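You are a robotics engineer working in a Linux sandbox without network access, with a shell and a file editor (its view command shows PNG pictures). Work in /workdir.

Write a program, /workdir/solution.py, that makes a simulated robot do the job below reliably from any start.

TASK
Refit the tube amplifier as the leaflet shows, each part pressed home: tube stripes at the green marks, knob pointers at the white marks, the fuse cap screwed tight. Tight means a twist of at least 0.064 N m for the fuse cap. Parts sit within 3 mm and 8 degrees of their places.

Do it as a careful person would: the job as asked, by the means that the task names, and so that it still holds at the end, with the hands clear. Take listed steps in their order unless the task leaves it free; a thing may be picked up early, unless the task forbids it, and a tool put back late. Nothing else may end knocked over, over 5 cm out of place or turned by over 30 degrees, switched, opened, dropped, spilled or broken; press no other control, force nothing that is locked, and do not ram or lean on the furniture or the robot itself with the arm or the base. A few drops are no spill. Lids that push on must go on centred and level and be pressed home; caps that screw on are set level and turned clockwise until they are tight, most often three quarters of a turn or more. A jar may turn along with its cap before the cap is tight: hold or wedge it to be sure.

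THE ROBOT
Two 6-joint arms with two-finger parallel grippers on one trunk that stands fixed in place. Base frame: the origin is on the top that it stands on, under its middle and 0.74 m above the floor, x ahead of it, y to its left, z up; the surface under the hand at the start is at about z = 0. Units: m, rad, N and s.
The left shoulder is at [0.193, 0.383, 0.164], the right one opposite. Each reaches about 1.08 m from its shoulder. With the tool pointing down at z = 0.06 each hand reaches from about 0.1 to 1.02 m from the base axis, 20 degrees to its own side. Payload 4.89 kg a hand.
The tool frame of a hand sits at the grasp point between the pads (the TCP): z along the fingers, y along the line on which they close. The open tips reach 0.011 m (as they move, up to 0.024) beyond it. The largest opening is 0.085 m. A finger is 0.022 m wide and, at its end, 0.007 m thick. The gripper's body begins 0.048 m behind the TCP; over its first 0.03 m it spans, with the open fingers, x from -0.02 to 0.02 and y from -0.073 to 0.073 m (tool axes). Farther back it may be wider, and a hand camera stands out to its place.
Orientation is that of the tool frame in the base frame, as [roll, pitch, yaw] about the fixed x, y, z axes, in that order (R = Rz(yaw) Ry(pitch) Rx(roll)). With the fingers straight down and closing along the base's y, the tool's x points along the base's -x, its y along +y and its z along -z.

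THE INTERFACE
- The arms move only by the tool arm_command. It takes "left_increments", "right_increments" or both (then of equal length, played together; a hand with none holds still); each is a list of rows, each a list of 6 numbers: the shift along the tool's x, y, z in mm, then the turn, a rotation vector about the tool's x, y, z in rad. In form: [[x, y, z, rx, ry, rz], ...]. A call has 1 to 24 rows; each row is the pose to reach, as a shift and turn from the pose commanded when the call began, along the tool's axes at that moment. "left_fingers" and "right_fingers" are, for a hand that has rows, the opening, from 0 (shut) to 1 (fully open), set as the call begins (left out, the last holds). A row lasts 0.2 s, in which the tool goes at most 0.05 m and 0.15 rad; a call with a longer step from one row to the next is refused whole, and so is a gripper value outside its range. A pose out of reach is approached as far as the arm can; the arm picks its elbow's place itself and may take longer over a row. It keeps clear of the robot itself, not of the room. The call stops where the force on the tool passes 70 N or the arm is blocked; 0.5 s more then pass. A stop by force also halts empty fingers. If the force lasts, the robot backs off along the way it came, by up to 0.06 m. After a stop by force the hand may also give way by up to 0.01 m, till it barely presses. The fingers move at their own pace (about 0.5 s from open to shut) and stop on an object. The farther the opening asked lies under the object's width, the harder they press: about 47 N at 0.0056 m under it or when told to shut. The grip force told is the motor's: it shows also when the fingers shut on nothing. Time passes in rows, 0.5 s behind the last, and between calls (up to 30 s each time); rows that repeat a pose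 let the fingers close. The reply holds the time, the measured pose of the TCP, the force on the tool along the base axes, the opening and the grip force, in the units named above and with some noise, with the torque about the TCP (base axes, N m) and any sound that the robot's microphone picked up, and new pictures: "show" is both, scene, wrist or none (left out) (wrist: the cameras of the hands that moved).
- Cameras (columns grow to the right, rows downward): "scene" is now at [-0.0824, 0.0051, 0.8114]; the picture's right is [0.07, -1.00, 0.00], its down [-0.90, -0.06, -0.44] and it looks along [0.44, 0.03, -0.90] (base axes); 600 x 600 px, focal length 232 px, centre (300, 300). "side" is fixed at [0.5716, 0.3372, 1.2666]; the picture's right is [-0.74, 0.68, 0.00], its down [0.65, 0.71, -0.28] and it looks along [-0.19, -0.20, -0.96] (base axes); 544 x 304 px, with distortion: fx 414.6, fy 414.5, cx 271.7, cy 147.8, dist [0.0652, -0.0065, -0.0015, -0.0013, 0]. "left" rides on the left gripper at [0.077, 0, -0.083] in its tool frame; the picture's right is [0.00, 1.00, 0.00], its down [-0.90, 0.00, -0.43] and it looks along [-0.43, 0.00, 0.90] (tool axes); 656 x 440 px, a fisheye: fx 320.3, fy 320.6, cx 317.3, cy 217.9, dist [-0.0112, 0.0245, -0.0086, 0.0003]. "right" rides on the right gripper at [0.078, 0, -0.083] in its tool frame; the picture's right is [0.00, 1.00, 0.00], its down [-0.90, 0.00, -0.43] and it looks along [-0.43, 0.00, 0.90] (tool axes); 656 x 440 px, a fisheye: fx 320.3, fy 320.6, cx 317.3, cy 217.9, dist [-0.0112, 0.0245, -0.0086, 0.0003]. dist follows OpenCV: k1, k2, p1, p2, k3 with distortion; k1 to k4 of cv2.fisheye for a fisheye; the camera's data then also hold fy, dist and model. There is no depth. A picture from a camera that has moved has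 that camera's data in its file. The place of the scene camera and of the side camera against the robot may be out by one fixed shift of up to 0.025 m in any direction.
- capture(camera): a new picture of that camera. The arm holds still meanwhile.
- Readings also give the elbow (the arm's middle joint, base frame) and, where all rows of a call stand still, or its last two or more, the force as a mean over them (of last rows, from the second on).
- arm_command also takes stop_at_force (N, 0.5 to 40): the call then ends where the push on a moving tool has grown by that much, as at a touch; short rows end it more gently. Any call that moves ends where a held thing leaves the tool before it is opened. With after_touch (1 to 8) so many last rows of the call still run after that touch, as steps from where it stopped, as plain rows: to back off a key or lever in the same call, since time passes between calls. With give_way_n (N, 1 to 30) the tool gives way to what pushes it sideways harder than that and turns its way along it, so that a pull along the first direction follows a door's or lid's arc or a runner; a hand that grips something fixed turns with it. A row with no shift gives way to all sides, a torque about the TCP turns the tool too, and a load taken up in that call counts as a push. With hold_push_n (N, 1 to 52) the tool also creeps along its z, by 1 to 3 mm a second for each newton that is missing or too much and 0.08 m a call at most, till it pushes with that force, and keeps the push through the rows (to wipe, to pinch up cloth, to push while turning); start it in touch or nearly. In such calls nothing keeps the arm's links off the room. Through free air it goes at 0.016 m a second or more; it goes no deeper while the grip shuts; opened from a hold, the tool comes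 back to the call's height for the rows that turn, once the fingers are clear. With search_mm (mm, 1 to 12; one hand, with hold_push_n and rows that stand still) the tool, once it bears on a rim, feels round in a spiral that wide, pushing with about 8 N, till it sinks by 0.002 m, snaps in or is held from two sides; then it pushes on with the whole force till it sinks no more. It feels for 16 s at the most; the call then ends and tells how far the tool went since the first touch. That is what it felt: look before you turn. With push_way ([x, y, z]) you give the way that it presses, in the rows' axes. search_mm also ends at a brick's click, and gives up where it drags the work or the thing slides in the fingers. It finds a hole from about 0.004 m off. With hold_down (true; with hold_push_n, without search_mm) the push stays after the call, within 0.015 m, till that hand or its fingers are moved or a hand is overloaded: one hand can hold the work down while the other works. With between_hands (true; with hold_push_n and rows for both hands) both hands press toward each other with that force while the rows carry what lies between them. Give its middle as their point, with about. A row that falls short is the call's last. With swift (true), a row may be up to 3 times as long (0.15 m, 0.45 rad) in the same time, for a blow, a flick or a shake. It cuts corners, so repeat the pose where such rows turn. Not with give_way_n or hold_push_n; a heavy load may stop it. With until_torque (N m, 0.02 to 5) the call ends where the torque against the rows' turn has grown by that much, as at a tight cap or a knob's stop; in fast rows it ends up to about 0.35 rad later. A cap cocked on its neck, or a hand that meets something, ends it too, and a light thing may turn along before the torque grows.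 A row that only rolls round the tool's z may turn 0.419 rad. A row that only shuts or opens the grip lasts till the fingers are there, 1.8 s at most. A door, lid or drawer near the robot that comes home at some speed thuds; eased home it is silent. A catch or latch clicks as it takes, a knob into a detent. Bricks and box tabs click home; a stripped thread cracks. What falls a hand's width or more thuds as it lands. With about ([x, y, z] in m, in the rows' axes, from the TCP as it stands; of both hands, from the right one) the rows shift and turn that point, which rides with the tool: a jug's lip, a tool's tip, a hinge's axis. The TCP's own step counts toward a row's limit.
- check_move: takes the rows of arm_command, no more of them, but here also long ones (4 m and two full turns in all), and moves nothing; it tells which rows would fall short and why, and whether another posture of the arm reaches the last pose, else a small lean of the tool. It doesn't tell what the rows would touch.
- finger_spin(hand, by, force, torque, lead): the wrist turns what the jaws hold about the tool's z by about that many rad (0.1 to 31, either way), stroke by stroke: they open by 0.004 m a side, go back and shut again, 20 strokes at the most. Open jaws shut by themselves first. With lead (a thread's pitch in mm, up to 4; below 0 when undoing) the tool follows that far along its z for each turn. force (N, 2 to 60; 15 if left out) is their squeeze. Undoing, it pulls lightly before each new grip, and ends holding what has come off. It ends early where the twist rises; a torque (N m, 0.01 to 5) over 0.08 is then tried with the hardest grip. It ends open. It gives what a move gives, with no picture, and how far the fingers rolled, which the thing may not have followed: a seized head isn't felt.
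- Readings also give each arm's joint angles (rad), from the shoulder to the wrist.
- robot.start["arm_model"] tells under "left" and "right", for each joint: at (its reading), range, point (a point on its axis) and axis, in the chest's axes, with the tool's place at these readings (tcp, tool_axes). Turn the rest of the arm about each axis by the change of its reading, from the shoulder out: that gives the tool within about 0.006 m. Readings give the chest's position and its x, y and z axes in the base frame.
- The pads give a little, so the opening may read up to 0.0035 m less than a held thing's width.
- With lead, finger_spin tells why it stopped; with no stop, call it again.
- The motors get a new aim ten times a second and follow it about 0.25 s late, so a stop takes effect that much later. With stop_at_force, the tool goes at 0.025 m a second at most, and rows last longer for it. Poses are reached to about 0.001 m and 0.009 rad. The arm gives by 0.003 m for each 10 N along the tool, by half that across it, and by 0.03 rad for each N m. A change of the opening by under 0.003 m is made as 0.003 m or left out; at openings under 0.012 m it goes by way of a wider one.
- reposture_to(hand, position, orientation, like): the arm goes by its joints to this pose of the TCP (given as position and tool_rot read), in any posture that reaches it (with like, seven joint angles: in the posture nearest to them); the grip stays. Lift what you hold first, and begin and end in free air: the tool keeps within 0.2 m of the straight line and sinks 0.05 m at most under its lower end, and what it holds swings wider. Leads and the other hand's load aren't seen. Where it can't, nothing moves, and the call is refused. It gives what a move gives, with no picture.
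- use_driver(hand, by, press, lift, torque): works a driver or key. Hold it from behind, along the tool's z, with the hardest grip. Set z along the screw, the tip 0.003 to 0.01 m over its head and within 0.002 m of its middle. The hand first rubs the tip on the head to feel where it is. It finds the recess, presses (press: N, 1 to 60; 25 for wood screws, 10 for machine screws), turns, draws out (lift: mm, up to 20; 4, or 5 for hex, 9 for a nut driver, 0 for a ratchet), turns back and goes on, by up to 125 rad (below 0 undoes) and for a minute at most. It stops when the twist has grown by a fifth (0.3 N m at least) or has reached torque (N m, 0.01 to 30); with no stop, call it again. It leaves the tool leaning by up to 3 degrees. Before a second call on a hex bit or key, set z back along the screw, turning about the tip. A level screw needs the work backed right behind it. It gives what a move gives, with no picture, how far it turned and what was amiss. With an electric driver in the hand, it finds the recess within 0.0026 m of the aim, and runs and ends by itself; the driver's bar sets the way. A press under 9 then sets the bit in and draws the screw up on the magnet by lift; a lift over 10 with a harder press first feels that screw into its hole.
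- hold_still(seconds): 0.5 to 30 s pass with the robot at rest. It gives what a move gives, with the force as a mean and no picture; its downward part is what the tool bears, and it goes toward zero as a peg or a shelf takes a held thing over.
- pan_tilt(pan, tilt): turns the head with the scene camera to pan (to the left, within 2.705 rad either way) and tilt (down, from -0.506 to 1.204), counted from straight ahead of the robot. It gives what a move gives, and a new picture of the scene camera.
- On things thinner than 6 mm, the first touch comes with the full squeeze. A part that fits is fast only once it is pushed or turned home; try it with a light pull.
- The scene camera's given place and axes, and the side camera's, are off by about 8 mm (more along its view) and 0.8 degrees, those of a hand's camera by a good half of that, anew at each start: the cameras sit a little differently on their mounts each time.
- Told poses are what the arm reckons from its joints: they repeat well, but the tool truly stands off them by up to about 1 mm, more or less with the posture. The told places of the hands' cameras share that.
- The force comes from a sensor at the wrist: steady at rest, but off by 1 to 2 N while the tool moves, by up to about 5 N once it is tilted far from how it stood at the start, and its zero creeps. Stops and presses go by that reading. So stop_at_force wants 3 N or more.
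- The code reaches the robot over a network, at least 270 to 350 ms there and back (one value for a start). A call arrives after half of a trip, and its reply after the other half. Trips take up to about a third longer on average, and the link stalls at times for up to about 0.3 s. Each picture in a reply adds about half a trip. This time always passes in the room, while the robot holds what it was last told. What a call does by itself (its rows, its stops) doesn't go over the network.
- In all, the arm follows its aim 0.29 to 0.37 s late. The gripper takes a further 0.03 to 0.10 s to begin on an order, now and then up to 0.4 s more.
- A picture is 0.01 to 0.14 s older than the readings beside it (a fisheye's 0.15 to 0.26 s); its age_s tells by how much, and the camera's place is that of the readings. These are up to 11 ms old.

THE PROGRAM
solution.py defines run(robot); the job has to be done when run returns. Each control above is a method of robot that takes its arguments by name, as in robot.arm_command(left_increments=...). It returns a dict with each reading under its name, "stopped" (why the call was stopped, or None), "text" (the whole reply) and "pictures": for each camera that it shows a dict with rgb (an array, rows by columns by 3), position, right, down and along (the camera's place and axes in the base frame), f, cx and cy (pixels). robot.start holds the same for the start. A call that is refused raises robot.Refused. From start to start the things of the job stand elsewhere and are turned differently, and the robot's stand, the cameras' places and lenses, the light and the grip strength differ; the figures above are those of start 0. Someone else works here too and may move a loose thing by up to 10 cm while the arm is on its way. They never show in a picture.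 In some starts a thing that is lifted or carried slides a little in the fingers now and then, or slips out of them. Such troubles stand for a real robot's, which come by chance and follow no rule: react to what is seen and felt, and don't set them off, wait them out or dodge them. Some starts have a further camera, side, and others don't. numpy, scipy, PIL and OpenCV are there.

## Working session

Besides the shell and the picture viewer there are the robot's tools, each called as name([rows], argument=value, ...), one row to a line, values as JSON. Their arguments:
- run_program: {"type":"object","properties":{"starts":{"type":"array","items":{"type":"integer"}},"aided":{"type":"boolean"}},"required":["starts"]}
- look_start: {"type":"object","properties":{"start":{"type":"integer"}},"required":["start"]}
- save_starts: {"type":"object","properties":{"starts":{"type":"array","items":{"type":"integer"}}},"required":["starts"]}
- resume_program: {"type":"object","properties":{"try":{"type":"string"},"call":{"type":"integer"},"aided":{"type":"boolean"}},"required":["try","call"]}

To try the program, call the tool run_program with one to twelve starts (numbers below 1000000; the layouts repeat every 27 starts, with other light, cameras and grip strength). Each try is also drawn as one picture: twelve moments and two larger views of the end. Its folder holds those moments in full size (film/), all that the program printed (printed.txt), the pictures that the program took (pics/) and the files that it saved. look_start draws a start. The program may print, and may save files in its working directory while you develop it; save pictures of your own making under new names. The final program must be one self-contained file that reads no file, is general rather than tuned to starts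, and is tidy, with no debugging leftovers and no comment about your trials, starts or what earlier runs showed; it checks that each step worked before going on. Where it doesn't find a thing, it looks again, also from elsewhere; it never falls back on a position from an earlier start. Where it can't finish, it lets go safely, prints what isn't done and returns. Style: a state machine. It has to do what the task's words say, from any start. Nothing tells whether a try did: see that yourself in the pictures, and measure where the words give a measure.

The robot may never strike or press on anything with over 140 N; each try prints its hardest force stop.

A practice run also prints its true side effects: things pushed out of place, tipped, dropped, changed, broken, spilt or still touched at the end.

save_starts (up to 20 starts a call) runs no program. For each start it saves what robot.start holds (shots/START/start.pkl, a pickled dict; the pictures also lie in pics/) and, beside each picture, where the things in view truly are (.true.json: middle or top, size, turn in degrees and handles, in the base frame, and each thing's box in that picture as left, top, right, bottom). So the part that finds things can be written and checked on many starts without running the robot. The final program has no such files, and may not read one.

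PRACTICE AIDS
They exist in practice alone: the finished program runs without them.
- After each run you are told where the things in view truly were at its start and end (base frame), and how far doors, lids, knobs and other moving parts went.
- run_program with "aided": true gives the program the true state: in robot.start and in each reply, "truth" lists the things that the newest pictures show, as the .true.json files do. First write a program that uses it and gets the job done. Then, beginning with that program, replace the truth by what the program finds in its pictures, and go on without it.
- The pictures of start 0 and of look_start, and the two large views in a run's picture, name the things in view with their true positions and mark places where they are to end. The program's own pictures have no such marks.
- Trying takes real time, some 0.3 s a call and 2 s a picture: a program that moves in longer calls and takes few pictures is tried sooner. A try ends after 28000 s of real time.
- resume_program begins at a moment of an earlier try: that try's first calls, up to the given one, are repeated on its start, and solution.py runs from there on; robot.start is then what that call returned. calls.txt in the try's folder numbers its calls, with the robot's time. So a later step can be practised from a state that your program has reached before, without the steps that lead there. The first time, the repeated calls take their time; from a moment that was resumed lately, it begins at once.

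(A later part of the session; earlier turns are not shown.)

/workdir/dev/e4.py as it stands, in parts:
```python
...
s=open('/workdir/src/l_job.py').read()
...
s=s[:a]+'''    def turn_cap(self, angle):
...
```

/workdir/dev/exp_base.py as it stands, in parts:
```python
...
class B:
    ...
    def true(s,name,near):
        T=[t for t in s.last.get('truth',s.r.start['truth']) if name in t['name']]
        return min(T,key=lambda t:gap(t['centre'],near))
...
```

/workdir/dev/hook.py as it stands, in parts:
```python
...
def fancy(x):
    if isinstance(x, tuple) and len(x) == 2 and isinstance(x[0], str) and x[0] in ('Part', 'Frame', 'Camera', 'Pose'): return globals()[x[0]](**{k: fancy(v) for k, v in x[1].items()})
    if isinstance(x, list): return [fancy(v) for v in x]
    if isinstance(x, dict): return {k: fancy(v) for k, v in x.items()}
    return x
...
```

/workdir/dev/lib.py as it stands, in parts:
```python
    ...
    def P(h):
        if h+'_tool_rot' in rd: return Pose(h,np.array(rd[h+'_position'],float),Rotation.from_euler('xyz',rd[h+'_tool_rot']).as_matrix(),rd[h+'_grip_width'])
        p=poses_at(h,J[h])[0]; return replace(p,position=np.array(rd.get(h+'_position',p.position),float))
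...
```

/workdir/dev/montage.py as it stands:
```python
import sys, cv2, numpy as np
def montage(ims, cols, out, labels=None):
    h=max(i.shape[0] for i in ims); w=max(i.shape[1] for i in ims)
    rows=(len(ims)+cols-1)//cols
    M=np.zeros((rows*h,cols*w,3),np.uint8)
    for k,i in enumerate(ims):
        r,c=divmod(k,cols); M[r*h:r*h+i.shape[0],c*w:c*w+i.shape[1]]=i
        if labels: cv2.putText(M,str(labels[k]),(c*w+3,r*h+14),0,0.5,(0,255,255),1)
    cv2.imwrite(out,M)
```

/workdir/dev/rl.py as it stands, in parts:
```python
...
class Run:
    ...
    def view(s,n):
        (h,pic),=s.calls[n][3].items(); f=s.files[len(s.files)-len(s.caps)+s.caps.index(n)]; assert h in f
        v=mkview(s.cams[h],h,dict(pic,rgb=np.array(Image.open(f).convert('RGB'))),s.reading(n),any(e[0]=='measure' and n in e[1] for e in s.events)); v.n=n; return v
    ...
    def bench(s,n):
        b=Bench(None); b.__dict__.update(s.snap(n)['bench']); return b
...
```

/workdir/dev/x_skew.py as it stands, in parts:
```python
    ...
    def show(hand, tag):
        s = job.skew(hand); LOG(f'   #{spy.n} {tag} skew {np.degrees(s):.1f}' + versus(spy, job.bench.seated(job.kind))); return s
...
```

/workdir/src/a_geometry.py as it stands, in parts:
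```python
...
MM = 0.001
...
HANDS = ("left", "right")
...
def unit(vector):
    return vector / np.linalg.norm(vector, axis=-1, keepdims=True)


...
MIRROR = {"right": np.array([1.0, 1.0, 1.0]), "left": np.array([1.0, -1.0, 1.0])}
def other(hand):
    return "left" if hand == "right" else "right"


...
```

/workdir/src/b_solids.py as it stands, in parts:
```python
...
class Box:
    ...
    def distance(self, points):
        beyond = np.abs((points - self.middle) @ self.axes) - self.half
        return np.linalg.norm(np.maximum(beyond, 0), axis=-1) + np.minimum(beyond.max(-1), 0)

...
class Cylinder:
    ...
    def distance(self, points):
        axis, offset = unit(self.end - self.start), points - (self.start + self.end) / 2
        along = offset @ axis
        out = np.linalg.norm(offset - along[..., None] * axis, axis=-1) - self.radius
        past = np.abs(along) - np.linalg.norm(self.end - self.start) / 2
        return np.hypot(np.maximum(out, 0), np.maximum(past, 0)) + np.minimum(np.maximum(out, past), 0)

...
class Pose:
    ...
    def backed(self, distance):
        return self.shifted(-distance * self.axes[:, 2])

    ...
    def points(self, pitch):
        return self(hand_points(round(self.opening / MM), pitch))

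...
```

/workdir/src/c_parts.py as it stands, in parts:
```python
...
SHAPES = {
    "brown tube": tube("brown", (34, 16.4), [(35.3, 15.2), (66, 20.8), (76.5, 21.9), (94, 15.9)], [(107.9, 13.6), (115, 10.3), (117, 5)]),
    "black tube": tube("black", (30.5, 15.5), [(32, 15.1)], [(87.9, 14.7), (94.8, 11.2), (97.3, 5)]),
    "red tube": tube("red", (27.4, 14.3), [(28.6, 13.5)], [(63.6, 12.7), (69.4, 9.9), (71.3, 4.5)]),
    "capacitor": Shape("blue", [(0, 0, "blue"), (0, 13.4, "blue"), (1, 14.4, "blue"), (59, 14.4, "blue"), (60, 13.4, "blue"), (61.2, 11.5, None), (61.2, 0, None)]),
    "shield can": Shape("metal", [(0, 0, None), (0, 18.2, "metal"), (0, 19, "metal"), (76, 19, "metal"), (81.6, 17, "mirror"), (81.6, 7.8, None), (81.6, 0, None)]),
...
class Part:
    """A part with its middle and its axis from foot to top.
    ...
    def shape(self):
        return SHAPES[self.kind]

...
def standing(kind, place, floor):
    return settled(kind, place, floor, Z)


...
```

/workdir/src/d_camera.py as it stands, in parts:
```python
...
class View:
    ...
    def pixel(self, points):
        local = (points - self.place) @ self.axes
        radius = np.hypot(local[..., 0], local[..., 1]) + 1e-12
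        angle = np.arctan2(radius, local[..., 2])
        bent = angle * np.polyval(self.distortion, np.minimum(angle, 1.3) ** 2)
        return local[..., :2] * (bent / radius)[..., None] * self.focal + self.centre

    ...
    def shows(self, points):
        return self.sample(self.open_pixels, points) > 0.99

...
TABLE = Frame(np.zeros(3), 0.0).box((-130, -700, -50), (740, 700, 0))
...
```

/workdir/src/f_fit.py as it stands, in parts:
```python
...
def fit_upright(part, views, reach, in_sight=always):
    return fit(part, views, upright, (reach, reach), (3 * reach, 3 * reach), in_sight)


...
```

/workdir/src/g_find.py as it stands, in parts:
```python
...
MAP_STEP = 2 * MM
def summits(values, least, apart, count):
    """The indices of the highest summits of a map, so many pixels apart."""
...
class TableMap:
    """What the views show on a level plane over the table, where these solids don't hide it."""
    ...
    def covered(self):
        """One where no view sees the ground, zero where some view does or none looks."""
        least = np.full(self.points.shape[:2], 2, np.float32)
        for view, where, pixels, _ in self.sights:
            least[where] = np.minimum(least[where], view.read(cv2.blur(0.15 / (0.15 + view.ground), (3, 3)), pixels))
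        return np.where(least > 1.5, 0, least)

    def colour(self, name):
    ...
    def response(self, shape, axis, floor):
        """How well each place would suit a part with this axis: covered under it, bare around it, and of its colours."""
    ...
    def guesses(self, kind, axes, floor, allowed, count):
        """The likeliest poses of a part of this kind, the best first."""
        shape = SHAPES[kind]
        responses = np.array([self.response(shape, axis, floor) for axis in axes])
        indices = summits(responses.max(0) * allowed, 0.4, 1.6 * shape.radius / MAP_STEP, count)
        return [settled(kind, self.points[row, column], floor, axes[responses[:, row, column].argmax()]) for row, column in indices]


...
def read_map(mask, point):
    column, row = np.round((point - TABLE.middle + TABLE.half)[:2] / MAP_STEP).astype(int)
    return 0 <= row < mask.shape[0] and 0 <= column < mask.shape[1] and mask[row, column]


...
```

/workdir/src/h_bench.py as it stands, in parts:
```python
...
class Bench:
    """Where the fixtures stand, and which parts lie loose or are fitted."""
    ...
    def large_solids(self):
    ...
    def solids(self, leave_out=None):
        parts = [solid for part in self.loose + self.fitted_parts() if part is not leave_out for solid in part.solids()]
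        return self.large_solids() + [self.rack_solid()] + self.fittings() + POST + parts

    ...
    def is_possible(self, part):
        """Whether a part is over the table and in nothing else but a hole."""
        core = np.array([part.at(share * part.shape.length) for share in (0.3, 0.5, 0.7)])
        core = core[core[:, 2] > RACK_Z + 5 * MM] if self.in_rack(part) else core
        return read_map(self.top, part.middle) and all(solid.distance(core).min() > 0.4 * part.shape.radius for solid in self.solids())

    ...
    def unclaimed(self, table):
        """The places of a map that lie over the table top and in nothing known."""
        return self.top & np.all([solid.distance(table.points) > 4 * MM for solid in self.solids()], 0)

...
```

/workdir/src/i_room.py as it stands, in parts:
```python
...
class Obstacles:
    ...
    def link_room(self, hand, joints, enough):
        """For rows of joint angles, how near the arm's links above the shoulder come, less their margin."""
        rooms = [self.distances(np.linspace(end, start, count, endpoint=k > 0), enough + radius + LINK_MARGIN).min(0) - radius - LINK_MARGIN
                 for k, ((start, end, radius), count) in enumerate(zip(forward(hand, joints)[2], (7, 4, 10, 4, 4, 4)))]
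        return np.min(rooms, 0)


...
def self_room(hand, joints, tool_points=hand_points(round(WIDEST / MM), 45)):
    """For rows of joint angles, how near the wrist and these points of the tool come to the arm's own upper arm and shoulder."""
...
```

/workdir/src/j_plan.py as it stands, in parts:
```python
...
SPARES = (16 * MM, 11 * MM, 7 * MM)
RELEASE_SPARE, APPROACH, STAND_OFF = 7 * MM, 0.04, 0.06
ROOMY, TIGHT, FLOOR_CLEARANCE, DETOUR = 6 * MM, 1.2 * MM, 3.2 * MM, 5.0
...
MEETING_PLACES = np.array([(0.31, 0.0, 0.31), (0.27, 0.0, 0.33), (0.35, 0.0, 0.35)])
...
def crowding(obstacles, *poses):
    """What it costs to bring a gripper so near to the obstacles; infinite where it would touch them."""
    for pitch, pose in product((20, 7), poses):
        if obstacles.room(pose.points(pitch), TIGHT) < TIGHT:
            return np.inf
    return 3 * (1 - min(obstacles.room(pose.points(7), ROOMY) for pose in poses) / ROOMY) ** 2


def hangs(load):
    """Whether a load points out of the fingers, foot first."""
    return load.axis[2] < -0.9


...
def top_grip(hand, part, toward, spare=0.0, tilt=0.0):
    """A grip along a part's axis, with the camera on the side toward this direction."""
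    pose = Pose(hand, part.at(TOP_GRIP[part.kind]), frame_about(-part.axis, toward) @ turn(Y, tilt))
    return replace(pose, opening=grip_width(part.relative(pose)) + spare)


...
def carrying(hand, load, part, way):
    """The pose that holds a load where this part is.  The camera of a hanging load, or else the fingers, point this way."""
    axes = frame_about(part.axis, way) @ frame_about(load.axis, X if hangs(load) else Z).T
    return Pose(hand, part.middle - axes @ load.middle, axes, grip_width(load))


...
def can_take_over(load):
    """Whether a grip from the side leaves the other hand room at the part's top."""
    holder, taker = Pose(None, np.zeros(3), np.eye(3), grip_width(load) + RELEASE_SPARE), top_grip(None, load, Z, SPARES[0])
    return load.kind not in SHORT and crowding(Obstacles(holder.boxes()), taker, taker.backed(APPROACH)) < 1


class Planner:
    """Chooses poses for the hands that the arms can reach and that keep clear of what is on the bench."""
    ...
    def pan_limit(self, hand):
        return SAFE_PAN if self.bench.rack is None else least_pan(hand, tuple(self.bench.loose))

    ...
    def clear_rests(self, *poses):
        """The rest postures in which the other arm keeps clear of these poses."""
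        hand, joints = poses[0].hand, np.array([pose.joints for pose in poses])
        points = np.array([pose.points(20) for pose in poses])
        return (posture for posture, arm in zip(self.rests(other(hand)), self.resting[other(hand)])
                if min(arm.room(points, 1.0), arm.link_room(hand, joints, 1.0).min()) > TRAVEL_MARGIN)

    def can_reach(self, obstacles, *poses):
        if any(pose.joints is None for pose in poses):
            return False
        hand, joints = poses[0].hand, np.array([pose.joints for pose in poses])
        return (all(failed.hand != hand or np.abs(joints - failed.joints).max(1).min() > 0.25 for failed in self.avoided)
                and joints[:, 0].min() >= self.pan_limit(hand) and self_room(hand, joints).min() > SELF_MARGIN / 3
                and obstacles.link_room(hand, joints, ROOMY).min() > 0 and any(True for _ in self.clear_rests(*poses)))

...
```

```bash
cd /workdir/dev; export OMP_NUM_THREADS=1 OPENBLAS_NUM_THREADS=1; cat lib.py; cat > t80.py <<'E'
from rl import *
np.set_printoptions(precision=3,suppress=True,linewidth=200)
R=Run('026_start95')
for n in (700,714):
    S=[x for x in R.snaps if x[0]==n and x[1]=='PASS_OVER'][0]; s=fancy(S[2])
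    b=Bench(None); b.__dict__.update(s['bench']); P=Planner(b); P.avoided=s['out']
    hand='right'; load=s['load'][hand]
    print(load.middle,load.axis,can_take_over(load),hangs(load),[P.pan_limit(h) for h in HANDS], len(P.avoided))
    obstacles, toward = P.obstacles(), MIRROR[hand][1] * (-Y if hangs(load) else Y)
    axis, way = unit(toward + Z), unit(toward - Z)
    for place in MEETING_PLACES:
        part = Part(load.kind, place - load.shape.length / 2 * axis, axis)
        holding = carrying(hand, load, part, way)
        taking = top_grip(other(hand), part, way, SPARES[0])
        for pose in (holding,taking):
            ps=(pose,pose.backed(STAND_OFF)); J=[p.joints for p in ps]
            print(pose.hand,pose.position,J[0],J[1] is None,P.can_reach(obstacles,*ps),crowding(obstacles,pose))
            if all(j is not None for j in J):
                J=np.array(J); print('    ',self_room(pose.hand,J),obstacles.link_room(pose.hand,J,ROOMY),len(list(P.clear_rests(*ps))))
print([(p.kind,p.middle) for p in b.loose], b.amplifier.origin, b.leaflet.origin)
E
python t80.py
```

```text
import glob,pickle,json,os,sys,time
sys.path.insert(0,'/workdir/dev')
from montage import montage
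for _f in sorted(glob.glob('/workdir/src/*.py')): exec(compile(open(_f).read(),_f,'exec'))
def truth(s):
    T={}
    for f in glob.glob(f'/workdir/shots/{s%27}/pics/*.true.json'):
        for t in json.load(open(f))['things']: T[(t['name'],tuple(t['centre']))]=t
    return list(T.values())
def show(ims,cols,out='/workdir/v/a.png',labels=None,scale=1):
    ims=[np.clip(i,0,255).astype(np.uint8) for i in ims]
    ims=[np.dstack([i]*3) if i.ndim==2 else i[:,:,::-1] for i in ims]
    if scale!=1: ims=[cv2.resize(i,None,fx=scale,fy=scale,interpolation=cv2.INTER_AREA if scale<1 else cv2.INTER_CUBIC) for i in ims]
    montage(ims,cols,out,labels)
def mkview(cam,hand,pic,rd,held=False):
    J={h:np.delete(rd[h+'_joint angles'],2) for h in HANDS}
    def P(h):
        if h+'_tool_rot' in rd: return Pose(h,np.array(rd[h+'_position'],float),Rotation.from_euler('xyz',rd[h+'_tool_rot']).as_matrix(),rd[h+'_grip_width'])
        p=poses_at(h,J[h])[0]; return replace(p,position=np.array(rd.get(h+'_position',p.position),float))
    B=P(hand).bodies()[:11]; B=B[10:] if held else B+P(other(hand)).bodies()+[x.skin() for x in POST+link_solids('left',J['left'])+link_solids('right',J['right'])]
    v=View(cam,pic,P(hand).position,B); v.hand=hand; v.rd=rd; v.pose=P(hand); return v
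def scan(s):
    """calibrated survey views of layout s -> views, amp frame"""
    if 1<=s<=4: raw=[(x[0],x[4],{x[0]+'_position':x[1],'left_joint angles':x[5],'right_joint angles':x[6]}) for x in pickle.load(open(f'/workdir/runs/007_start{s}/scan.pkl','rb'))]
    else: raw=[(x[1],x[2],x[3]) for x in pickle.load(open(f'/workdir/runs/01{2 if s<16 else 4}_start{s}/shots.pkl','rb'))]
    C=pickle.load(open(f'/workdir/dev/cache/cal{s}.pkl','rb')); cams={h:Camera(C[h][0]) for h in HANDS}
    V=[mkview(cams[h],h,pic,rd) for h,pic,rd in raw]
    for h in HANDS: cams[h].table_tint=table_tint([v for v in V if v.hand==h])
    return V,Frame(C['right'][1],C['right'][2]),cams
def shots(run,s):
    S=pickle.load(open(glob.glob(f'/workdir/runs/{run}*/shots.pkl')[0],'rb')); out=[]; cams=scan(s)[2]
    for t,h,pic,rd,m in S:
        cams[h].mount=m; v=mkview(cams[h],h,pic,rd); v.tag=t; out.append(v)
    return out
def crop(v,p,r=90,im=None):
    u=v.pixel(np.array(p,float)).astype(int); im=np.pad(v.rgb if im is None else im,((300,300),(300,300),(0,0))); return im[u[1]+300-r:u[1]+300+r,u[0]+300-r:u[0]+300+r]
def overlay(v,part,r=90,k=2,gain=1.3):
    u0=v.pixel(part.middle).astype(int); im=cv2.resize(np.clip(crop(v,part.middle,r)*gain,0,255).astype(np.uint8),None,fx=k,fy=k,interpolation=cv2.INTER_CUBIC)
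    A=frame_about(part.axis,v.place-part.middle); P=edges(part.shape,(v.place-part.middle)@A,False)[0]@A.T+part.middle
    for u,ok in zip(v.pixel(P),v.shows(P)):
        q=np.round((u-u0+r+0.5)*k-0.5).astype(int)
        if 0<=q.min() and q.max()<2*r*k: im[q[1]:q[1]+2,q[0]:q[0]+2]=(0,255,0) if ok else (255,0,255)
    return im
NAME={'brown based tube':'brown tube','black based tube':'black tube','red based tube':'red tube','blue capacitor':'capacitor','shield can':'shield can','pointer knob':'knob','cartridge fuse':'fuse'}
np.set_printoptions(suppress=True,linewidth=170)
def bench(s):
    a,r,l,P,t,u=pickle.load(open(f'/workdir/dev/cache/bench{s}.pkl','rb')); b=Bench(Frame(**a)); b.rack,b.leaflet,b.top,b.bare=Frame(**r),Frame(**l),t,u; b.loose=[Part(**p) for p in P]; return b
def nearest(V,p):
    return min([v for v in V if v.shows(np.array([p],float))[0]],key=lambda v:np.linalg.norm(v.place-p))
[-0.011 -0.     0.017] [-0.869 -0.     0.495] True False [np.float64(-2.9), np.float64(-2.9)] 0
right [ 0.31  -0.048  0.275] None True False 0.0
left [ 0.31  -0.003  0.307] [ 0.403 -0.325  2.221  2.27   0.862 -1.029] False True 0.0
     [0.193 0.207] [0.006 0.006] 4
right [ 0.27  -0.048  0.295] None False False 0.0
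left [ 0.27  -0.003  0.327] [ 0.456 -0.418  2.233  2.23   0.883 -0.965] False True 0.0
     [0.19  0.207] [0.006 0.006] 4
right [ 0.35  -0.048  0.315] None True False 0.0
left [ 0.35  -0.003  0.347] [ 0.359 -0.277  2.074  2.136  0.847 -1.082] False True 0.0
     [0.224 0.237] [0.006 0.006] 4
[-0.011  0.     0.017] [-0.865  0.     0.502] True False [np.float64(-2.9), np.float64(-2.9)] 0
right [ 0.31  -0.049  0.275] None True False 0.0
left [ 0.31  -0.003  0.307] [ 0.403 -0.325  2.221  2.27   0.862 -1.029] False True 0.0
     [0.193 0.207] [0.006 0.006] 4
right [ 0.27  -0.049  0.295] None False False 0.0
left [ 0.27  -0.003  0.327] [ 0.456 -0.418  2.233  2.23   0.883 -0.965] False True 0.0
     [0.19  0.207] [0.006 0.006] 4
right [ 0.35  -0.049  0.315] None True False 0.0
left [ 0.35  -0.003  0.347] [ 0.359 -0.277  2.074  2.136  0.847 -1.082] False True 0.0
     [0.224 0.237] [0.006 0.006] 4
[('fuse', array([0.238, 0.332, 0.02 ])), ('fuse cap', array([ 0.343, -0.318,  0.013])), ('knob', array([ 0.168, -0.278,  0.01 ])), ('knob', array([ 0.188, -0.2  ,  0.01 ])), ('knob', array([ 0.255, -0.217,  0.01 ])), ('knob', array([ 0.135, -0.169,  0.01 ]))] [ 0.353  0.05  -0.   ] [ 0.593  0.071 -0.   ]
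```

```bash
cd /workdir/dev; export OMP_NUM_THREADS=1 OPENBLAS_NUM_THREADS=1; grep -n "TABLE\b" ../src/[a-d]*.py; grep -n "POST" ../src/[a-d]*.py; python - <<'E'
import json,glob,numpy as np
pts=[]
for f in glob.glob('/workdir/shots/*/pics/*.true.json'):
    s=int(f.split('/')[3]); T=json.load(open(f))
    T=T if isinstance(T,list) else T.get('things',T)
    for t in T:
        c=t.get('centre') or t.get('middle')
        if c is not None and c[0]<0.12: pts.append((s,t['name'],tuple(np.round(c[:2],2))))
for p in sorted(set(pts)): print(p)
E
```

```text
../src/d_camera.py:134:TABLE = Frame(np.zeros(3), 0.0).box((-130, -700, -50), (740, 700, 0))
../src/d_camera.py:138:    return grid(at_height(TABLE.middle, z), X, Y, TABLE.half[0], TABLE.half[1], step)
../src/b_solids.py:71:POST = [Cylinder(-0.01 * Z, 0.03 * Z, 0.055), Cylinder(np.array([0, 0, 0.0]), np.array([-0.08, 0, 0.9]), 0.04)]
(0, 'pointer knob', (np.float64(0.09), np.float64(-0.16)))
(2, 'pointer knob', (np.float64(0.09), np.float64(-0.17)))
(4, 'blue capacitor', (np.float64(0.05), np.float64(-0.24)))
(4, 'shield can', (np.float64(0.11), np.float64(-0.01)))
(7, 'pointer knob', (np.float64(0.12), np.float64(-0.16)))
(8, 'pointer knob', (np.float64(0.08), np.float64(-0.26)))
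(9, 'shield can', (np.float64(0.08), np.float64(-0.24)))
(11, 'shield can', (np.float64(0.11), np.float64(-0.2)))
(12, 'pointer knob', (np.float64(0.05), np.float64(-0.12)))
(12, 'shield can', (np.float64(0.06), np.float64(-0.28)))
(16, 'pointer knob', (np.float64(0.09), np.float64(-0.08)))
(20, 'blue capacitor', (np.float64(0.09), np.float64(-0.28)))
(20, 'shield can', (np.float64(0.05), np.float64(-0.16)))
(21, 'pointer knob', (np.float64(0.09), np.float64(-0.18)))
(22, 'pointer knob', (np.float64(0.1), np.float64(-0.28)))
(23, 'pointer knob', (np.float64(0.05), np.float64(-0.19)))
(24, 'blue capacitor', (np.float64(0.1), np.float64(-0.07)))
(25, 'black based tube', (np.float64(-0.01), np.float64(0.26)))
(25, 'pointer knob', (np.float64(0.02), np.float64(-0.29)))
(25, 'pointer knob', (np.float64(0.08), np.float64(-0.09)))
(26, 'pointer knob', (np.float64(0.1), np.float64(-0.18)))
```

```bash
cd /workdir/dev; export OMP_NUM_THREADS=1 OPENBLAS_NUM_THREADS=1; cat > t81.py <<'E'
from rl import *
R=Run('026_start106'); k=np.array([0.019,-0.291,0.01])
ims=[];L=[]
for n in R.caps:
    if n<62 or 857<n<1033:
        v=R.view(n); u=v.pixel(k); ok=v.shows(k[None])[0]
        if 0<u[0]<656 and 0<u[1]<440:
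            print(n,v.hand,v.pose.position.round(2),v.place.round(2),u.round(),ok, round(np.linalg.norm((k-v.place)[:2])/v.place[2],2))
            im=v.rgb.copy(); cv2.circle(im,tuple(int(x) for x in u),18,(0,255,0) if ok else (255,0,255),1); ims.append(im); L.append(str(n))
show(ims[:9],3,labels=L[:9],scale=0.7)
E
python t81.py; sed -n 1,140p ../src/d_camera.py
```

```text
8 right [ 0.45 -0.03  0.33] [ 0.52 -0.04  0.42] [484. 357.] False 1.33
12 right [ 0.35 -0.15  0.3 ] [ 0.35 -0.21  0.39] [552.  85.] True 0.87
17 right [0.12 0.18 0.28] [0.05 0.18 0.37] [ 16. 118.] False 1.28
20 right [ 0.2  -0.17  0.3 ] [ 0.26 -0.19  0.39] [441. 266.] False 0.66
22 right [ 0.36 -0.42  0.32] [ 0.36 -0.48  0.41] [528. 267.] False 0.94
37 left [0.45 0.03 0.33] [0.52 0.04 0.42] [428. 395.] False 1.42
39 left [ 0.36 -0.1   0.29] [ 0.36 -0.04  0.39] [108. 297.] True 1.09
41 left [0.35 0.15 0.3 ] [0.35 0.21 0.4 ] [151. 399.] False 1.52
43 left [0.26 0.14 0.3 ] [0.2  0.14 0.4 ] [39. 37.] False 1.18
46 left [ 0.12 -0.18  0.28] [ 0.05 -0.18  0.37] [217.  83.] True 0.31
49 left [0.2  0.17 0.3 ] [0.26 0.19 0.4 ] [511. 357.] False 1.36
863 right [ 0.34 -0.    0.27] [0.29 0.01 0.36] [68. 21.] True 1.11
867 right [ 0.44 -0.02  0.33] [ 0.5  -0.05  0.42] [546. 295.] True 1.28
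871 right [ 0.34 -0.18  0.3 ] [ 0.35 -0.24  0.39] [547. 114.] True 0.84
876 right [0.15 0.16 0.29] [0.08 0.15 0.38] [31. 62.] False 1.19
879 right [ 0.22 -0.15  0.3 ] [ 0.29 -0.16  0.4 ] [419. 308.] True 0.75
881 right [ 0.35 -0.42  0.32] [ 0.33 -0.47  0.42] [544. 200.] False 0.87
895 left [0.47 0.01 0.33] [0.52 0.05 0.42] [305. 420.] False 1.44
897 left [ 0.34 -0.09  0.29] [ 0.32 -0.03  0.39] [ 89. 262.] True 1.04
899 left [0.34 0.18 0.3 ] [0.35 0.24 0.39] [207. 432.] False 1.59
904 left [ 0.14 -0.16  0.27] [ 0.08 -0.16  0.37] [202.  62.] True 0.38
907 left [0.21 0.17 0.3 ] [0.27 0.19 0.4 ] [534. 336.] False 1.37
923 right [ 0.44 -0.02  0.33] [ 0.5  -0.04  0.42] [512. 334.] False 1.3
927 right [ 0.32 -0.12  0.3 ] [ 0.34 -0.18  0.39] [553. 114.] True 0.86
932 right [0.12 0.19 0.28] [0.06 0.17 0.37] [36. 13.] False 1.23
934 right [ 0.17 -0.17  0.3 ] [ 0.23 -0.2   0.39] [452. 231.] True 0.58
936 right [ 0.35 -0.42  0.31] [ 0.37 -0.48  0.41] [476. 335.] False 0.98
951 left [0.47 0.02 0.33] [0.53 0.04 0.42] [379. 413.] False 1.45
953 left [ 0.33 -0.09  0.29] [ 0.33 -0.03  0.39] [120. 304.] False 1.06
955 left [0.33 0.15 0.3 ] [0.31 0.21 0.39] [110. 366.] False 1.47
960 left [ 0.1  -0.19  0.27] [ 0.04 -0.17  0.37] [208. 122.] True 0.33
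963 left [0.21 0.19 0.31] [0.28 0.19 0.41] [565. 297.] True 1.35
985 right [ 0.42 -0.01  0.34] [ 0.49 -0.01  0.43] [457. 366.] False 1.28
989 right [ 0.33 -0.14  0.31] [ 0.34 -0.2   0.4 ] [546. 121.] True 0.82
994 right [0.1  0.2  0.28] [0.03 0.19 0.36] [12. 75.] False 1.31
996 right [ 0.19 -0.14  0.3 ] [ 0.24 -0.18  0.39] [482. 206.] True 0.63
998 right [ 0.35 -0.44  0.33] [ 0.35 -0.5   0.42] [528. 264.] False 0.92
1013 left [0.46 0.04 0.34] [0.53 0.07 0.43] [383. 412.] False 1.44
1015 left [ 0.37 -0.12  0.29] [ 0.39 -0.07  0.39] [154. 345.] False 1.13
1017 left [0.36 0.17 0.3 ] [0.38 0.23 0.39] [225. 439.] False 1.62
1022 left [ 0.13 -0.18  0.28] [ 0.07 -0.22  0.38] [276.  37.] True 0.24
1025 left [0.21 0.16 0.31] [0.25 0.2  0.41] [404. 413.] False 1.35
1027 left [0.37 0.39 0.32] [0.35 0.45 0.42] [106. 425.] False 1.93
1031 left [0.32 0.31 0.32] [0.26 0.31 0.42] [ 5. 30.] False 1.53


# ---------------------------------------------------------------- hand cameras

CAMERA_PLACE = np.array([0.0775, 0.0, -0.083])
CAMERA_AXES = Rotation.from_euler("xyz", [-0.4445, 0.0, np.pi / 2]).as_matrix()

# A tint is the logarithm of red over green, blue over green and green, each less that of the bare table.
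# Every colour has its usual tint and the spread around it.
COLOURS = {
    "table": ((0.0, 0.0, -0.1), (0.04, 0.04, 0.55)),
    "wood": ((0.05, -0.2, 0.45), (0.07, 0.07, 0.45)),
    "glass": ((-0.14, 0.11, 0.0), (0.06, 0.06, 0.4)),
    "dome": ((-0.17, 0.12, -0.2), (0.08, 0.09, 0.6)),
    "metal": ((-0.19, 0.15, 0.45), (0.08, 0.08, 0.55)),
    "black": ((-0.09, 0.11, -0.65), (0.08, 0.09, 0.27)),
    "brown": ((0.27, -0.13, -0.25), (0.12, 0.12, 0.4)),
    "red": ((0.75, 0.0, -0.4), (0.25, 0.2, 0.6)),
    "blue": ((-0.42, 0.65, -0.1), (0.17, 0.17, 0.6)),
    "deck": ((-0.23, 0.18, 0.1), (0.06, 0.06, 0.35)),
    "cream": ((-0.15, -0.01, 0.6), (0.06, 0.08, 0.4)),
    "paper": ((-0.2, 0.1, 0.85), (0.07, 0.09, 0.25)),
}


@dataclass
class Camera:
    """What is known of a hand's camera: its shift and turn from the nominal seat, and how it sees the table."""
    mount: np.ndarray = field(default_factory=lambda: np.zeros(6))
    table_tint: np.ndarray = field(default_factory=lambda: np.zeros(3, np.float32))


class View:
    """One picture of a hand's fisheye camera, with the TCP and the convex bodies of the robot that may hide things."""

    def __init__(self, camera, picture, tcp, robot_bodies):
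        self.camera, self.robot_bodies = camera, robot_bodies
        self.rgb = np.asarray(picture["rgb"])
        self.focal = np.array([picture["f"], picture["fy"]])
        self.centre = np.array([picture["cx"], picture["cy"]])
        self.distortion = np.r_[np.asarray(picture["dist"])[::-1], 1.0]
        u, _, vt = np.linalg.svd(np.array([picture["right"], picture["down"], picture["along"]]).T)
        self.tcp, self.tool = tcp, u @ vt @ CAMERA_AXES.T
        self.likenesses = {}
        self.set_mount(camera.mount)

    def set_mount(self, mount):
        self.place = self.tcp + self.tool @ (CAMERA_PLACE + mount[:3])
        self.axes = self.tool @ Rotation.from_rotvec(mount[3:]).as_matrix() @ CAMERA_AXES

    def pixel(self, points):
        local = (points - self.place) @ self.axes
        radius = np.hypot(local[..., 0], local[..., 1]) + 1e-12
        angle = np.arctan2(radius, local[..., 2])
        bent = angle * np.polyval(self.distortion, np.minimum(angle, 1.3) ** 2)
        return local[..., :2] * (bent / radius)[..., None] * self.focal + self.centre

    def ray(self, pixels):
        offset = (np.asarray(pixels, float) - self.centre) / self.focal
        bent = angle = np.linalg.norm(offset, axis=-1) + 1e-12
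        for _ in range(5):
            angle = bent / np.polyval(self.distortion, angle ** 2)
        local = np.concatenate([offset * (np.sin(angle) / bent)[..., None], np.cos(angle)[..., None]], -1)
        return local @ self.axes.T

    def on_level(self, pixels, z):
        rays = self.ray(pixels)
        return self.place + rays * ((z - self.place[2]) / np.minimum(rays[..., 2], -1e-6))[..., None]

    @staticmethod
    def read(image, pixels):
        """The values of an image at these pixels; zero outside it.  An image of bytes holds values from 0 to 1."""
        flat = pixels.astype(np.float32).reshape(-1, 2)
        values = cv2.remap(image, np.resize(flat, (len(flat) // 1024 + 1, 1024, 2)), None, cv2.INTER_LINEAR)
        if image.dtype == np.uint8:
            values = values / np.float32(255)
        return values.reshape(-1, *image.shape[2:])[:len(flat)].reshape(pixels.shape[:-1] + image.shape[2:])

    def sample(self, image, points):
        return self.read(image, self.pixel(points))

    def shows(self, points):
        return self.sample(self.open_pixels, points) > 0.99

    def without(self, mask, bodies):
        """A mask, cleared where these convex bodies appear; each is given by points on it."""
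        mask = mask.copy()
        for points in bodies:
            ahead = points[unit(points - self.place) @ self.axes[:, 2] > 0.2]
            if len(ahead) > 2:
                cv2.fillConvexPoly(mask, cv2.convexHull(np.round(self.pixel(ahead)).astype(np.int32)), 0.0)
        return mask

    @cached_property
    def open_pixels(self):
        """One where the picture shows the room, zero where it shows the robot or the lens's rim."""
        lens = np.zeros(self.rgb.shape[:2], np.uint8)
        cv2.circle(lens, tuple(self.centre.astype(int).tolist()), int(1.02 * self.focal[0]), 255, -1)
        return cv2.erode(self.without(lens, self.robot_bodies), np.ones((3, 3)))

    @cached_property
    def grey(self):
        return self.rgb.mean(2, dtype=np.float32)

    @property
    def raw_tint(self):
        red, green, blue = np.moveaxis(np.log(cv2.GaussianBlur(self.rgb.astype(np.float32), (0, 0), 0.6) + 4), 2, 0)
        return np.dstack([red - green, blue - green, green])

    @cached_property
    def tint(self):
        return self.raw_tint - self.camera.table_tint

    def nearness(self, colour):
        """For each pixel, from 0 to 1, how near it is to a colour.  Cream is so light that it may burn out to white."""
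        usual, spread = np.array(COLOURS[colour], np.float32)
        near = np.exp(-0.5 * (((self.tint - usual) / spread) ** 2).sum(-1))
        return np.where(self.rgb.min(2) > 200, 0.8, near) if colour == "cream" else near

    @cached_property
    def ground(self):
        """For each pixel, how near it is to the colour of the table or of the rack."""
        return self.nearness("table") + self.nearness("wood")

    def likeness(self, colour):
        """For each pixel, from 0 to 1, how much more it looks like this colour than like the ground."""
        if colour not in self.likenesses:
            near = self.nearness(colour)
            share = near / (self.ground + 0.08 + (0 if colour in ("table", "wood") else near))
            self.likenesses[colour] = np.rint(255 * share).astype(np.uint8)
        return self.likenesses[colour]


TABLE = Frame(np.zeros(3), 0.0).box((-130, -700, -50), (740, 700, 0))


def table_points(z, step):
    return grid(at_height(TABLE.middle, z), X, Y, TABLE.half[0], TABLE.half[1], step)
```

```bash
cd /workdir/dev; export OMP_NUM_THREADS=1 OPENBLAS_NUM_THREADS=1; cat > t81.py <<'E'
from rl import *
R=Run('026_start106'); k=np.array([0.019,-0.291,0.01])
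V=[R.view(n) for n in R.caps if n<58]; print(len(V))
b=R.bench(70); 
ims=[]
for n in (46,12):
    v=R.view(n); u=v.pixel(k); im=v.rgb.copy(); cv2.circle(im,tuple(int(x) for x in u),18,(0,255,0),1); ims.append(im)
print('top',read_map(b.top,k),read_map(b.bare,k))
table=TableMap(V,0.015,b.large_solids()); al=b.unclaimed(table); print('allowed',read_map(al,k))
r=table.response(SHAPES['knob'],Z,0.0); c,w=np.round((k-TABLE.middle+TABLE.half)[:2]/MAP_STEP).astype(int); print(r[w-3:w+4,c-3:c+4].max())
g=table.guesses('knob',[Z],0.0,al,7); print([p.middle.round(3) for p in g])
p=fit_upright(standing('knob',k,0.0),V,3*MM,b.in_sight); print(p.middle,p.score,b.is_possible(p))
print([s.distance(p.middle) for s in b.solids() if s.distance(p.middle)<0.03])
m=np.dstack([b.top*120,b.bare*200,table.covered*255]).astype(np.uint8).copy(); cv2.circle(m,(c,w),8,(255,255,255),1); ims.append(cv2.resize(m,(656,440)))
show(ims,2)
E
python t81.py
```

```text
24
top True False
allowed True
1.1689394
[array([0.539, 0.16 , 0.01 ]), array([ 0.107, -0.7  ,  0.01 ]), array([ 0.595, -0.7  ,  0.01 ]), array([ 0.687, -0.7  ,  0.01 ]), array([ 0.051, -0.7  ,  0.01 ]), array([ 0.635, -0.7  ,  0.01 ]), array([ 0.663, -0.7  ,  0.01 ])]
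[ 0.01828815 -0.29222082  0.0095    ] 0.43015634881546577 True
[]
```

View /workdir/v/a.png

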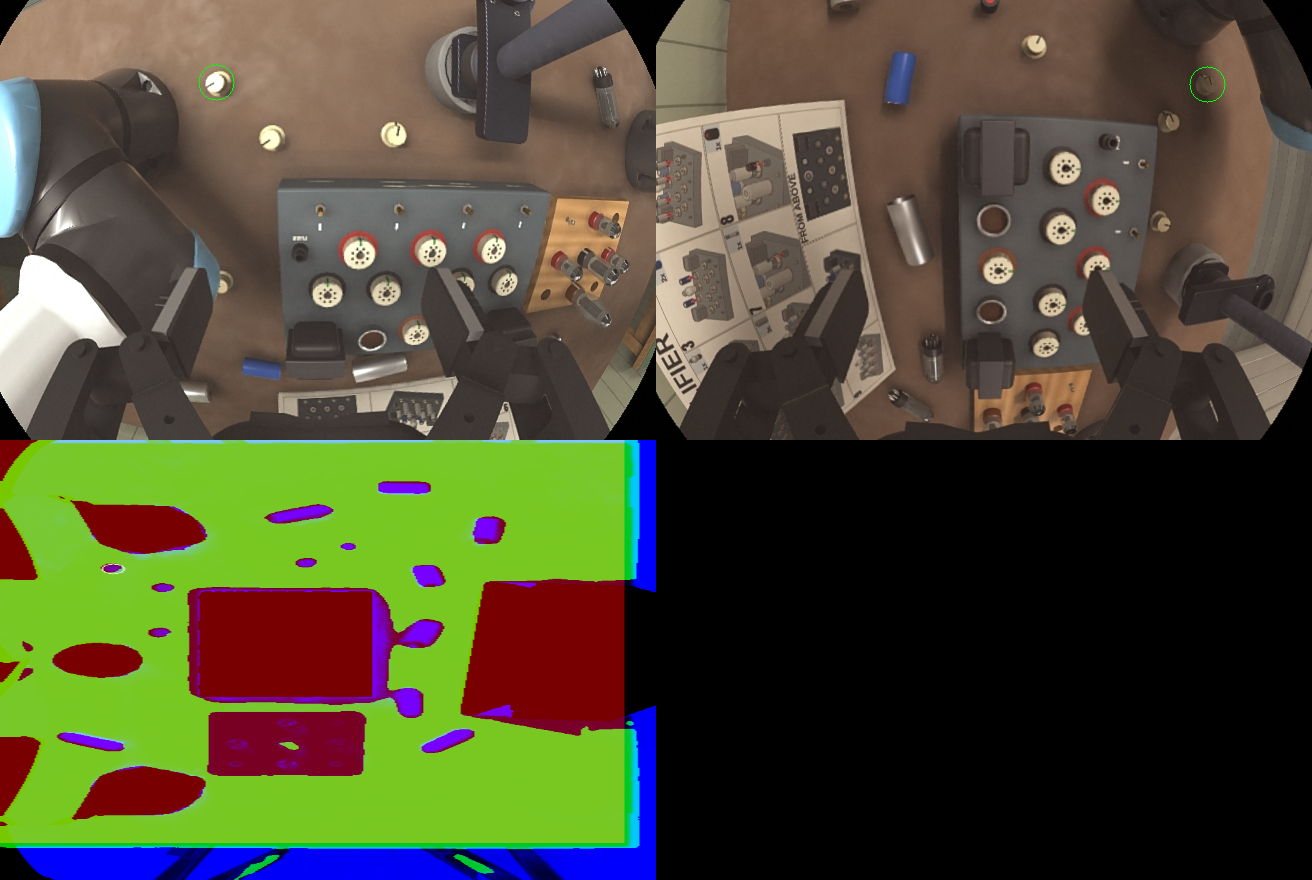

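```bash
cd /workdir/dev; export OMP_NUM_THREADS=1 OPENBLAS_NUM_THREADS=1; cat > t81.py <<'E'
from rl import *
R=Run('026_start106'); k=np.array([0.019,-0.291,0.01])
V=[R.view(n) for n in R.caps if n<58]; print(len(V))
b=R.bench(70); 
table=TableMap(V,0.015,b.large_solids()); al=b.unclaimed(table)
r=table.response(SHAPES['knob'],Z,0.0); c,w=np.round((np.array([0.595,-0.7,0])-TABLE.middle+TABLE.half)[:2]/MAP_STEP).astype(int)
print(c,w,r[:8,c].round(2),table.covered[:8,c].round(2),table.colour('cream')[:8,c].round(2),b.top[:8,c],b.bare[:8,c])
I=summits(r*al,0.4,1.6*SHAPES['knob'].radius/MAP_STEP,30); print([(table.points[i][:2].round(3).tolist(),round(float(r[i]),2)) for i in I])
E
python t81.py; cat t9.py; sed -n 1,60p dry.py
```

```text
24
362 0 [1.26 1.2  1.05 0.85 0.64 0.43 0.25 0.1 ] [1.   1.   0.99 0.92 0.69 0.4  0.17 0.16] [0.81 0.81 0.82 0.83 0.66 0.26 0.07 0.05] [ True  True  True  True  True  True  True  True] [ True  True  True  True  True  True  True  True]
[([0.539, 0.16], 1.32), ([0.107, -0.7], 1.3), ([0.595, -0.7], 1.27), ([0.687, -0.7], 1.26), ([0.051, -0.7], 1.25), ([0.635, -0.7], 1.24), ([0.663, -0.7], 1.24), ([-0.045, -0.7], 1.23), ([0.131, -0.7], 1.21), ([0.569, -0.24], 1.2), ([-0.021, -0.7], 1.18), ([0.019, -0.292], 1.17), ([0.003, -0.7], 1.16), ([0.027, -0.7], 1.15), ([0.155, -0.7], 1.09), ([0.207, -0.7], 1.09), ([0.519, 0.172], 1.06), ([0.539, -0.7], 1.01), ([0.277, -0.7], 0.85), ([0.253, -0.7], 0.75), ([0.229, -0.698], 0.75), ([0.325, -0.7], 0.68), ([0.353, -0.7], 0.66), ([0.079, -0.7], 0.66), ([0.433, -0.7], 0.65), ([0.401, -0.7], 0.64), ([0.301, -0.7], 0.63), ([0.377, -0.7], 0.61), ([0.565, -0.7], 0.53), ([0.515, -0.454], 0.47)]
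from lib import *
from multiprocessing import Pool
def one(s):
    V,amp,_=scan(s); t=time.process_time(); b=Bench(amp); b.survey(V); T=truth(s); out=[]
    for o in T:
        k=NAME[o['name']]; c=np.array(o['centre']); m=min([p for p in b.loose if p.kind==k],key=lambda p:gap(p.middle,c),default=None)
        e=np.linalg.norm(m.middle-c)*1000 if m else 999
        if e>3: out.append((k,o['centre'],round(float(e),1),m and round(m.score,2)))
    pickle.dump((b.amplifier.__dict__,b.rack.__dict__,b.leaflet.__dict__,[p.__dict__ for p in b.loose],b.top,b.bare),open(f'cache/bench{s}.pkl','wb'))
    M={k:b.missing(k) for k in SEATS if b.missing(k)}
    if M or out: print(s,round(time.process_time()-t,1),M,out,flush=True)
if __name__=='__main__':
    Pool(2).map(one,[int(a) for a in sys.argv[1:]] or range(27),1)
from lib import *
import lib
from multiprocessing import Pool
class Fake:
    class Refused(Exception): pass
    def __init__(s,layout):
        st=pickle.load(open(f'/workdir/shots/{layout}/start.pkl','rb')) if os.path.exists(f'/workdir/shots/{layout}/start.pkl') else pickle.load(open('/workdir/shots/0/start.pkl','rb'))
        s.start={k:v for k,v in st.items() if k!='pictures'}; s.r=dict(s.start); s.t=0; s.n=0; s.turned=0; s.log=[]; s.worst={}
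    def reply(s,text='',stopped=None): s.n+=1; s.t+=0.9; return dict(s.r,text=text,stopped=stopped,pictures={})
    def capture(s,camera): s.t+=1; return s.reply()
    def arm_command(s,**kw):
        h='left' if 'left_increments' in kw else 'right'; job=s.job; p0=job.arms.pose(h); rows=np.array(kw[h+'_increments']); prev=np.zeros(6); text=''; stopped=None
        assert 1<=len(rows)<=24
        if h+'_fingers' in kw:
            w=kw[h+'_fingers']*0.085
            if w==0 and s.state not in('NUDGE','TAMP'):
                part=job.arms.carried(other(h)) if job.arms.load[other(h)] else (job.part if s.state=='PICK' else standing('fuse cap',p0.position,0.07))
                w=grip_width(part.relative(p0))
            s.r[h+'_grip_width']=w
        obst=Obstacles(job.planner.solids(job.part if s.state in('PICK','NUDGE') else None)+job.arms.solids(other(h))[:12]); q0=p0.joints
        if s.state=='TAMP' and 'stop_at_force' in kw: rows=rows[rows[:,2]<28.5]
        for r in rows:
            if np.linalg.norm(r[:3]-prev[:3])>50 or np.linalg.norm(rotvec(turn(prev[3:],1).T@turn(r[3:],1)))>0.15: s.log.append(f'LONG ROW in {s.state}')
            s.t+=max(0.2,np.linalg.norm(r[:3]-prev[:3])/25 if 'stop_at_force' in kw else 0); prev=r
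            p=Pose(h,p0(r[:3]*MM),p0.axes@turn(r[3:],1),s.r[h+'_grip_width'])
            if p.joints is None: s.log.append(f'no ik {s.state} {p.position.round(3)}'); continue
            if q0 is not None and np.abs(p.joints-q0).max()>0.6: s.log.append(f'joint jump {s.state} {(p.joints-q0).round(2)}')
            q0=p.joints
            room=min(obst.room(p.points(12),0.02),obst.link_room(h,p.joints,0.02)[0]+LINK_MARGIN)
            if p.joints[0]<job.planner.pan_limit(h)-0.01 and p.joints[0]<p0.joints[0]: s.log.append(f'PAN {s.state} {h} {p.joints[0]:.1f}')
            if room<0.0005: s.log.append(f'TOUCH {s.state} {job.kind} {h} {room*1000:.0f} {p.position.round(3)}')
            s.r[h+'_position'],s.r[h+'_tool_rot'],s.r[h+'_joint angles']=p.position,Rotation.from_matrix(p.axes).as_euler('xyz'),np.insert(p.joints,2,0)
        s.r[h+'_wrist_torque']=[0,0,0.0]; s.r[h+'_ft_force']=[0,0,0.0]
        if kw.get('hold_push_n',0)>20 and s.state=='PRESS': text='heard: snap'
        if s.state=='SCREW' and kw.get('hold_push_n')==4:
            s.turned+=abs(rows[-1,5])
            if s.turned>13: s.r[h+'_wrist_torque']=[0,0,0.3]; s.log.append(f'arc {np.degrees(job.angles[0]):.0f}..{np.degrees(job.angles[-1]):.0f}') if np.ptp(job.angles)<0.5 else 0
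        return s.reply(text,stopped)
def one(layout):
    t0=time.process_time(); F=Fake(layout); job=F.job=Job(F); B=bench(layout); rnd=np.random.default_rng(layout); seq=[]
    while B.missing('knob'): B.loose.append(standing('knob',(0.019,-0.291),0))
    for p in B.loose:
        if p.kind=='knob': p.mark=level(rnd.uniform(-3.14,3.14))
        if p.kind in TUBES and p.is_upright: p.mark=level(np.pi+rnd.uniform(-.78,.78))
    if os.environ.get('TOPPLE'):
        for k,p in enumerate(B.loose):
            axis=rising(rnd.uniform(-3.14,3.14),p.shape.resting_rise)
            if p.kind in SHORT: B.loose[k]=settled(p.kind,p.middle,0.0,axis if rnd.random()<0.7 else -Z)
            if p.kind=='fuse': B.loose[k]=settled(p.kind,p.middle+0.012*level(rnd.uniform(0,6.28)),RACK_Z,axis)
    job.arms.look=lambda h:F.capture(h); job.calibrate=lambda v:setattr(job.bench,'amplifier',B.amplifier); job.find_amplifier_again=lambda *v:0
    job.bench.survey=lambda v:job.bench.__dict__.update({k:getattr(B,k) for k in('rack','leaflet','top','bare','loose')})
    def sight(h):
        if job.part.kind=='knob' and job.part.is_upright and job.part.mark is None: job.part.mark=level(rnd.uniform(-3.14,3.14))
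        job.views=[0]; job.part.certainty=1.0*(job.part.kind in TWO_ENDED); return True
    def measure(h,v):
        l=job.arms.load[h]
        if l.kind in TUBES and l.mark is None and rnd.random()<0.8: l.mark=frame_about(l.axis)@level(rnd.uniform(-3.14,3.14))
        return job.arms.carried(h)
    job.sight,job.measure,job.skew=sight,measure,lambda:0.0; lib.locate=lambda v,a,*_:(a,5); lib.print=lambda x:F.log.append(f'[{job.kind}] '+x)
    step=job.step
```

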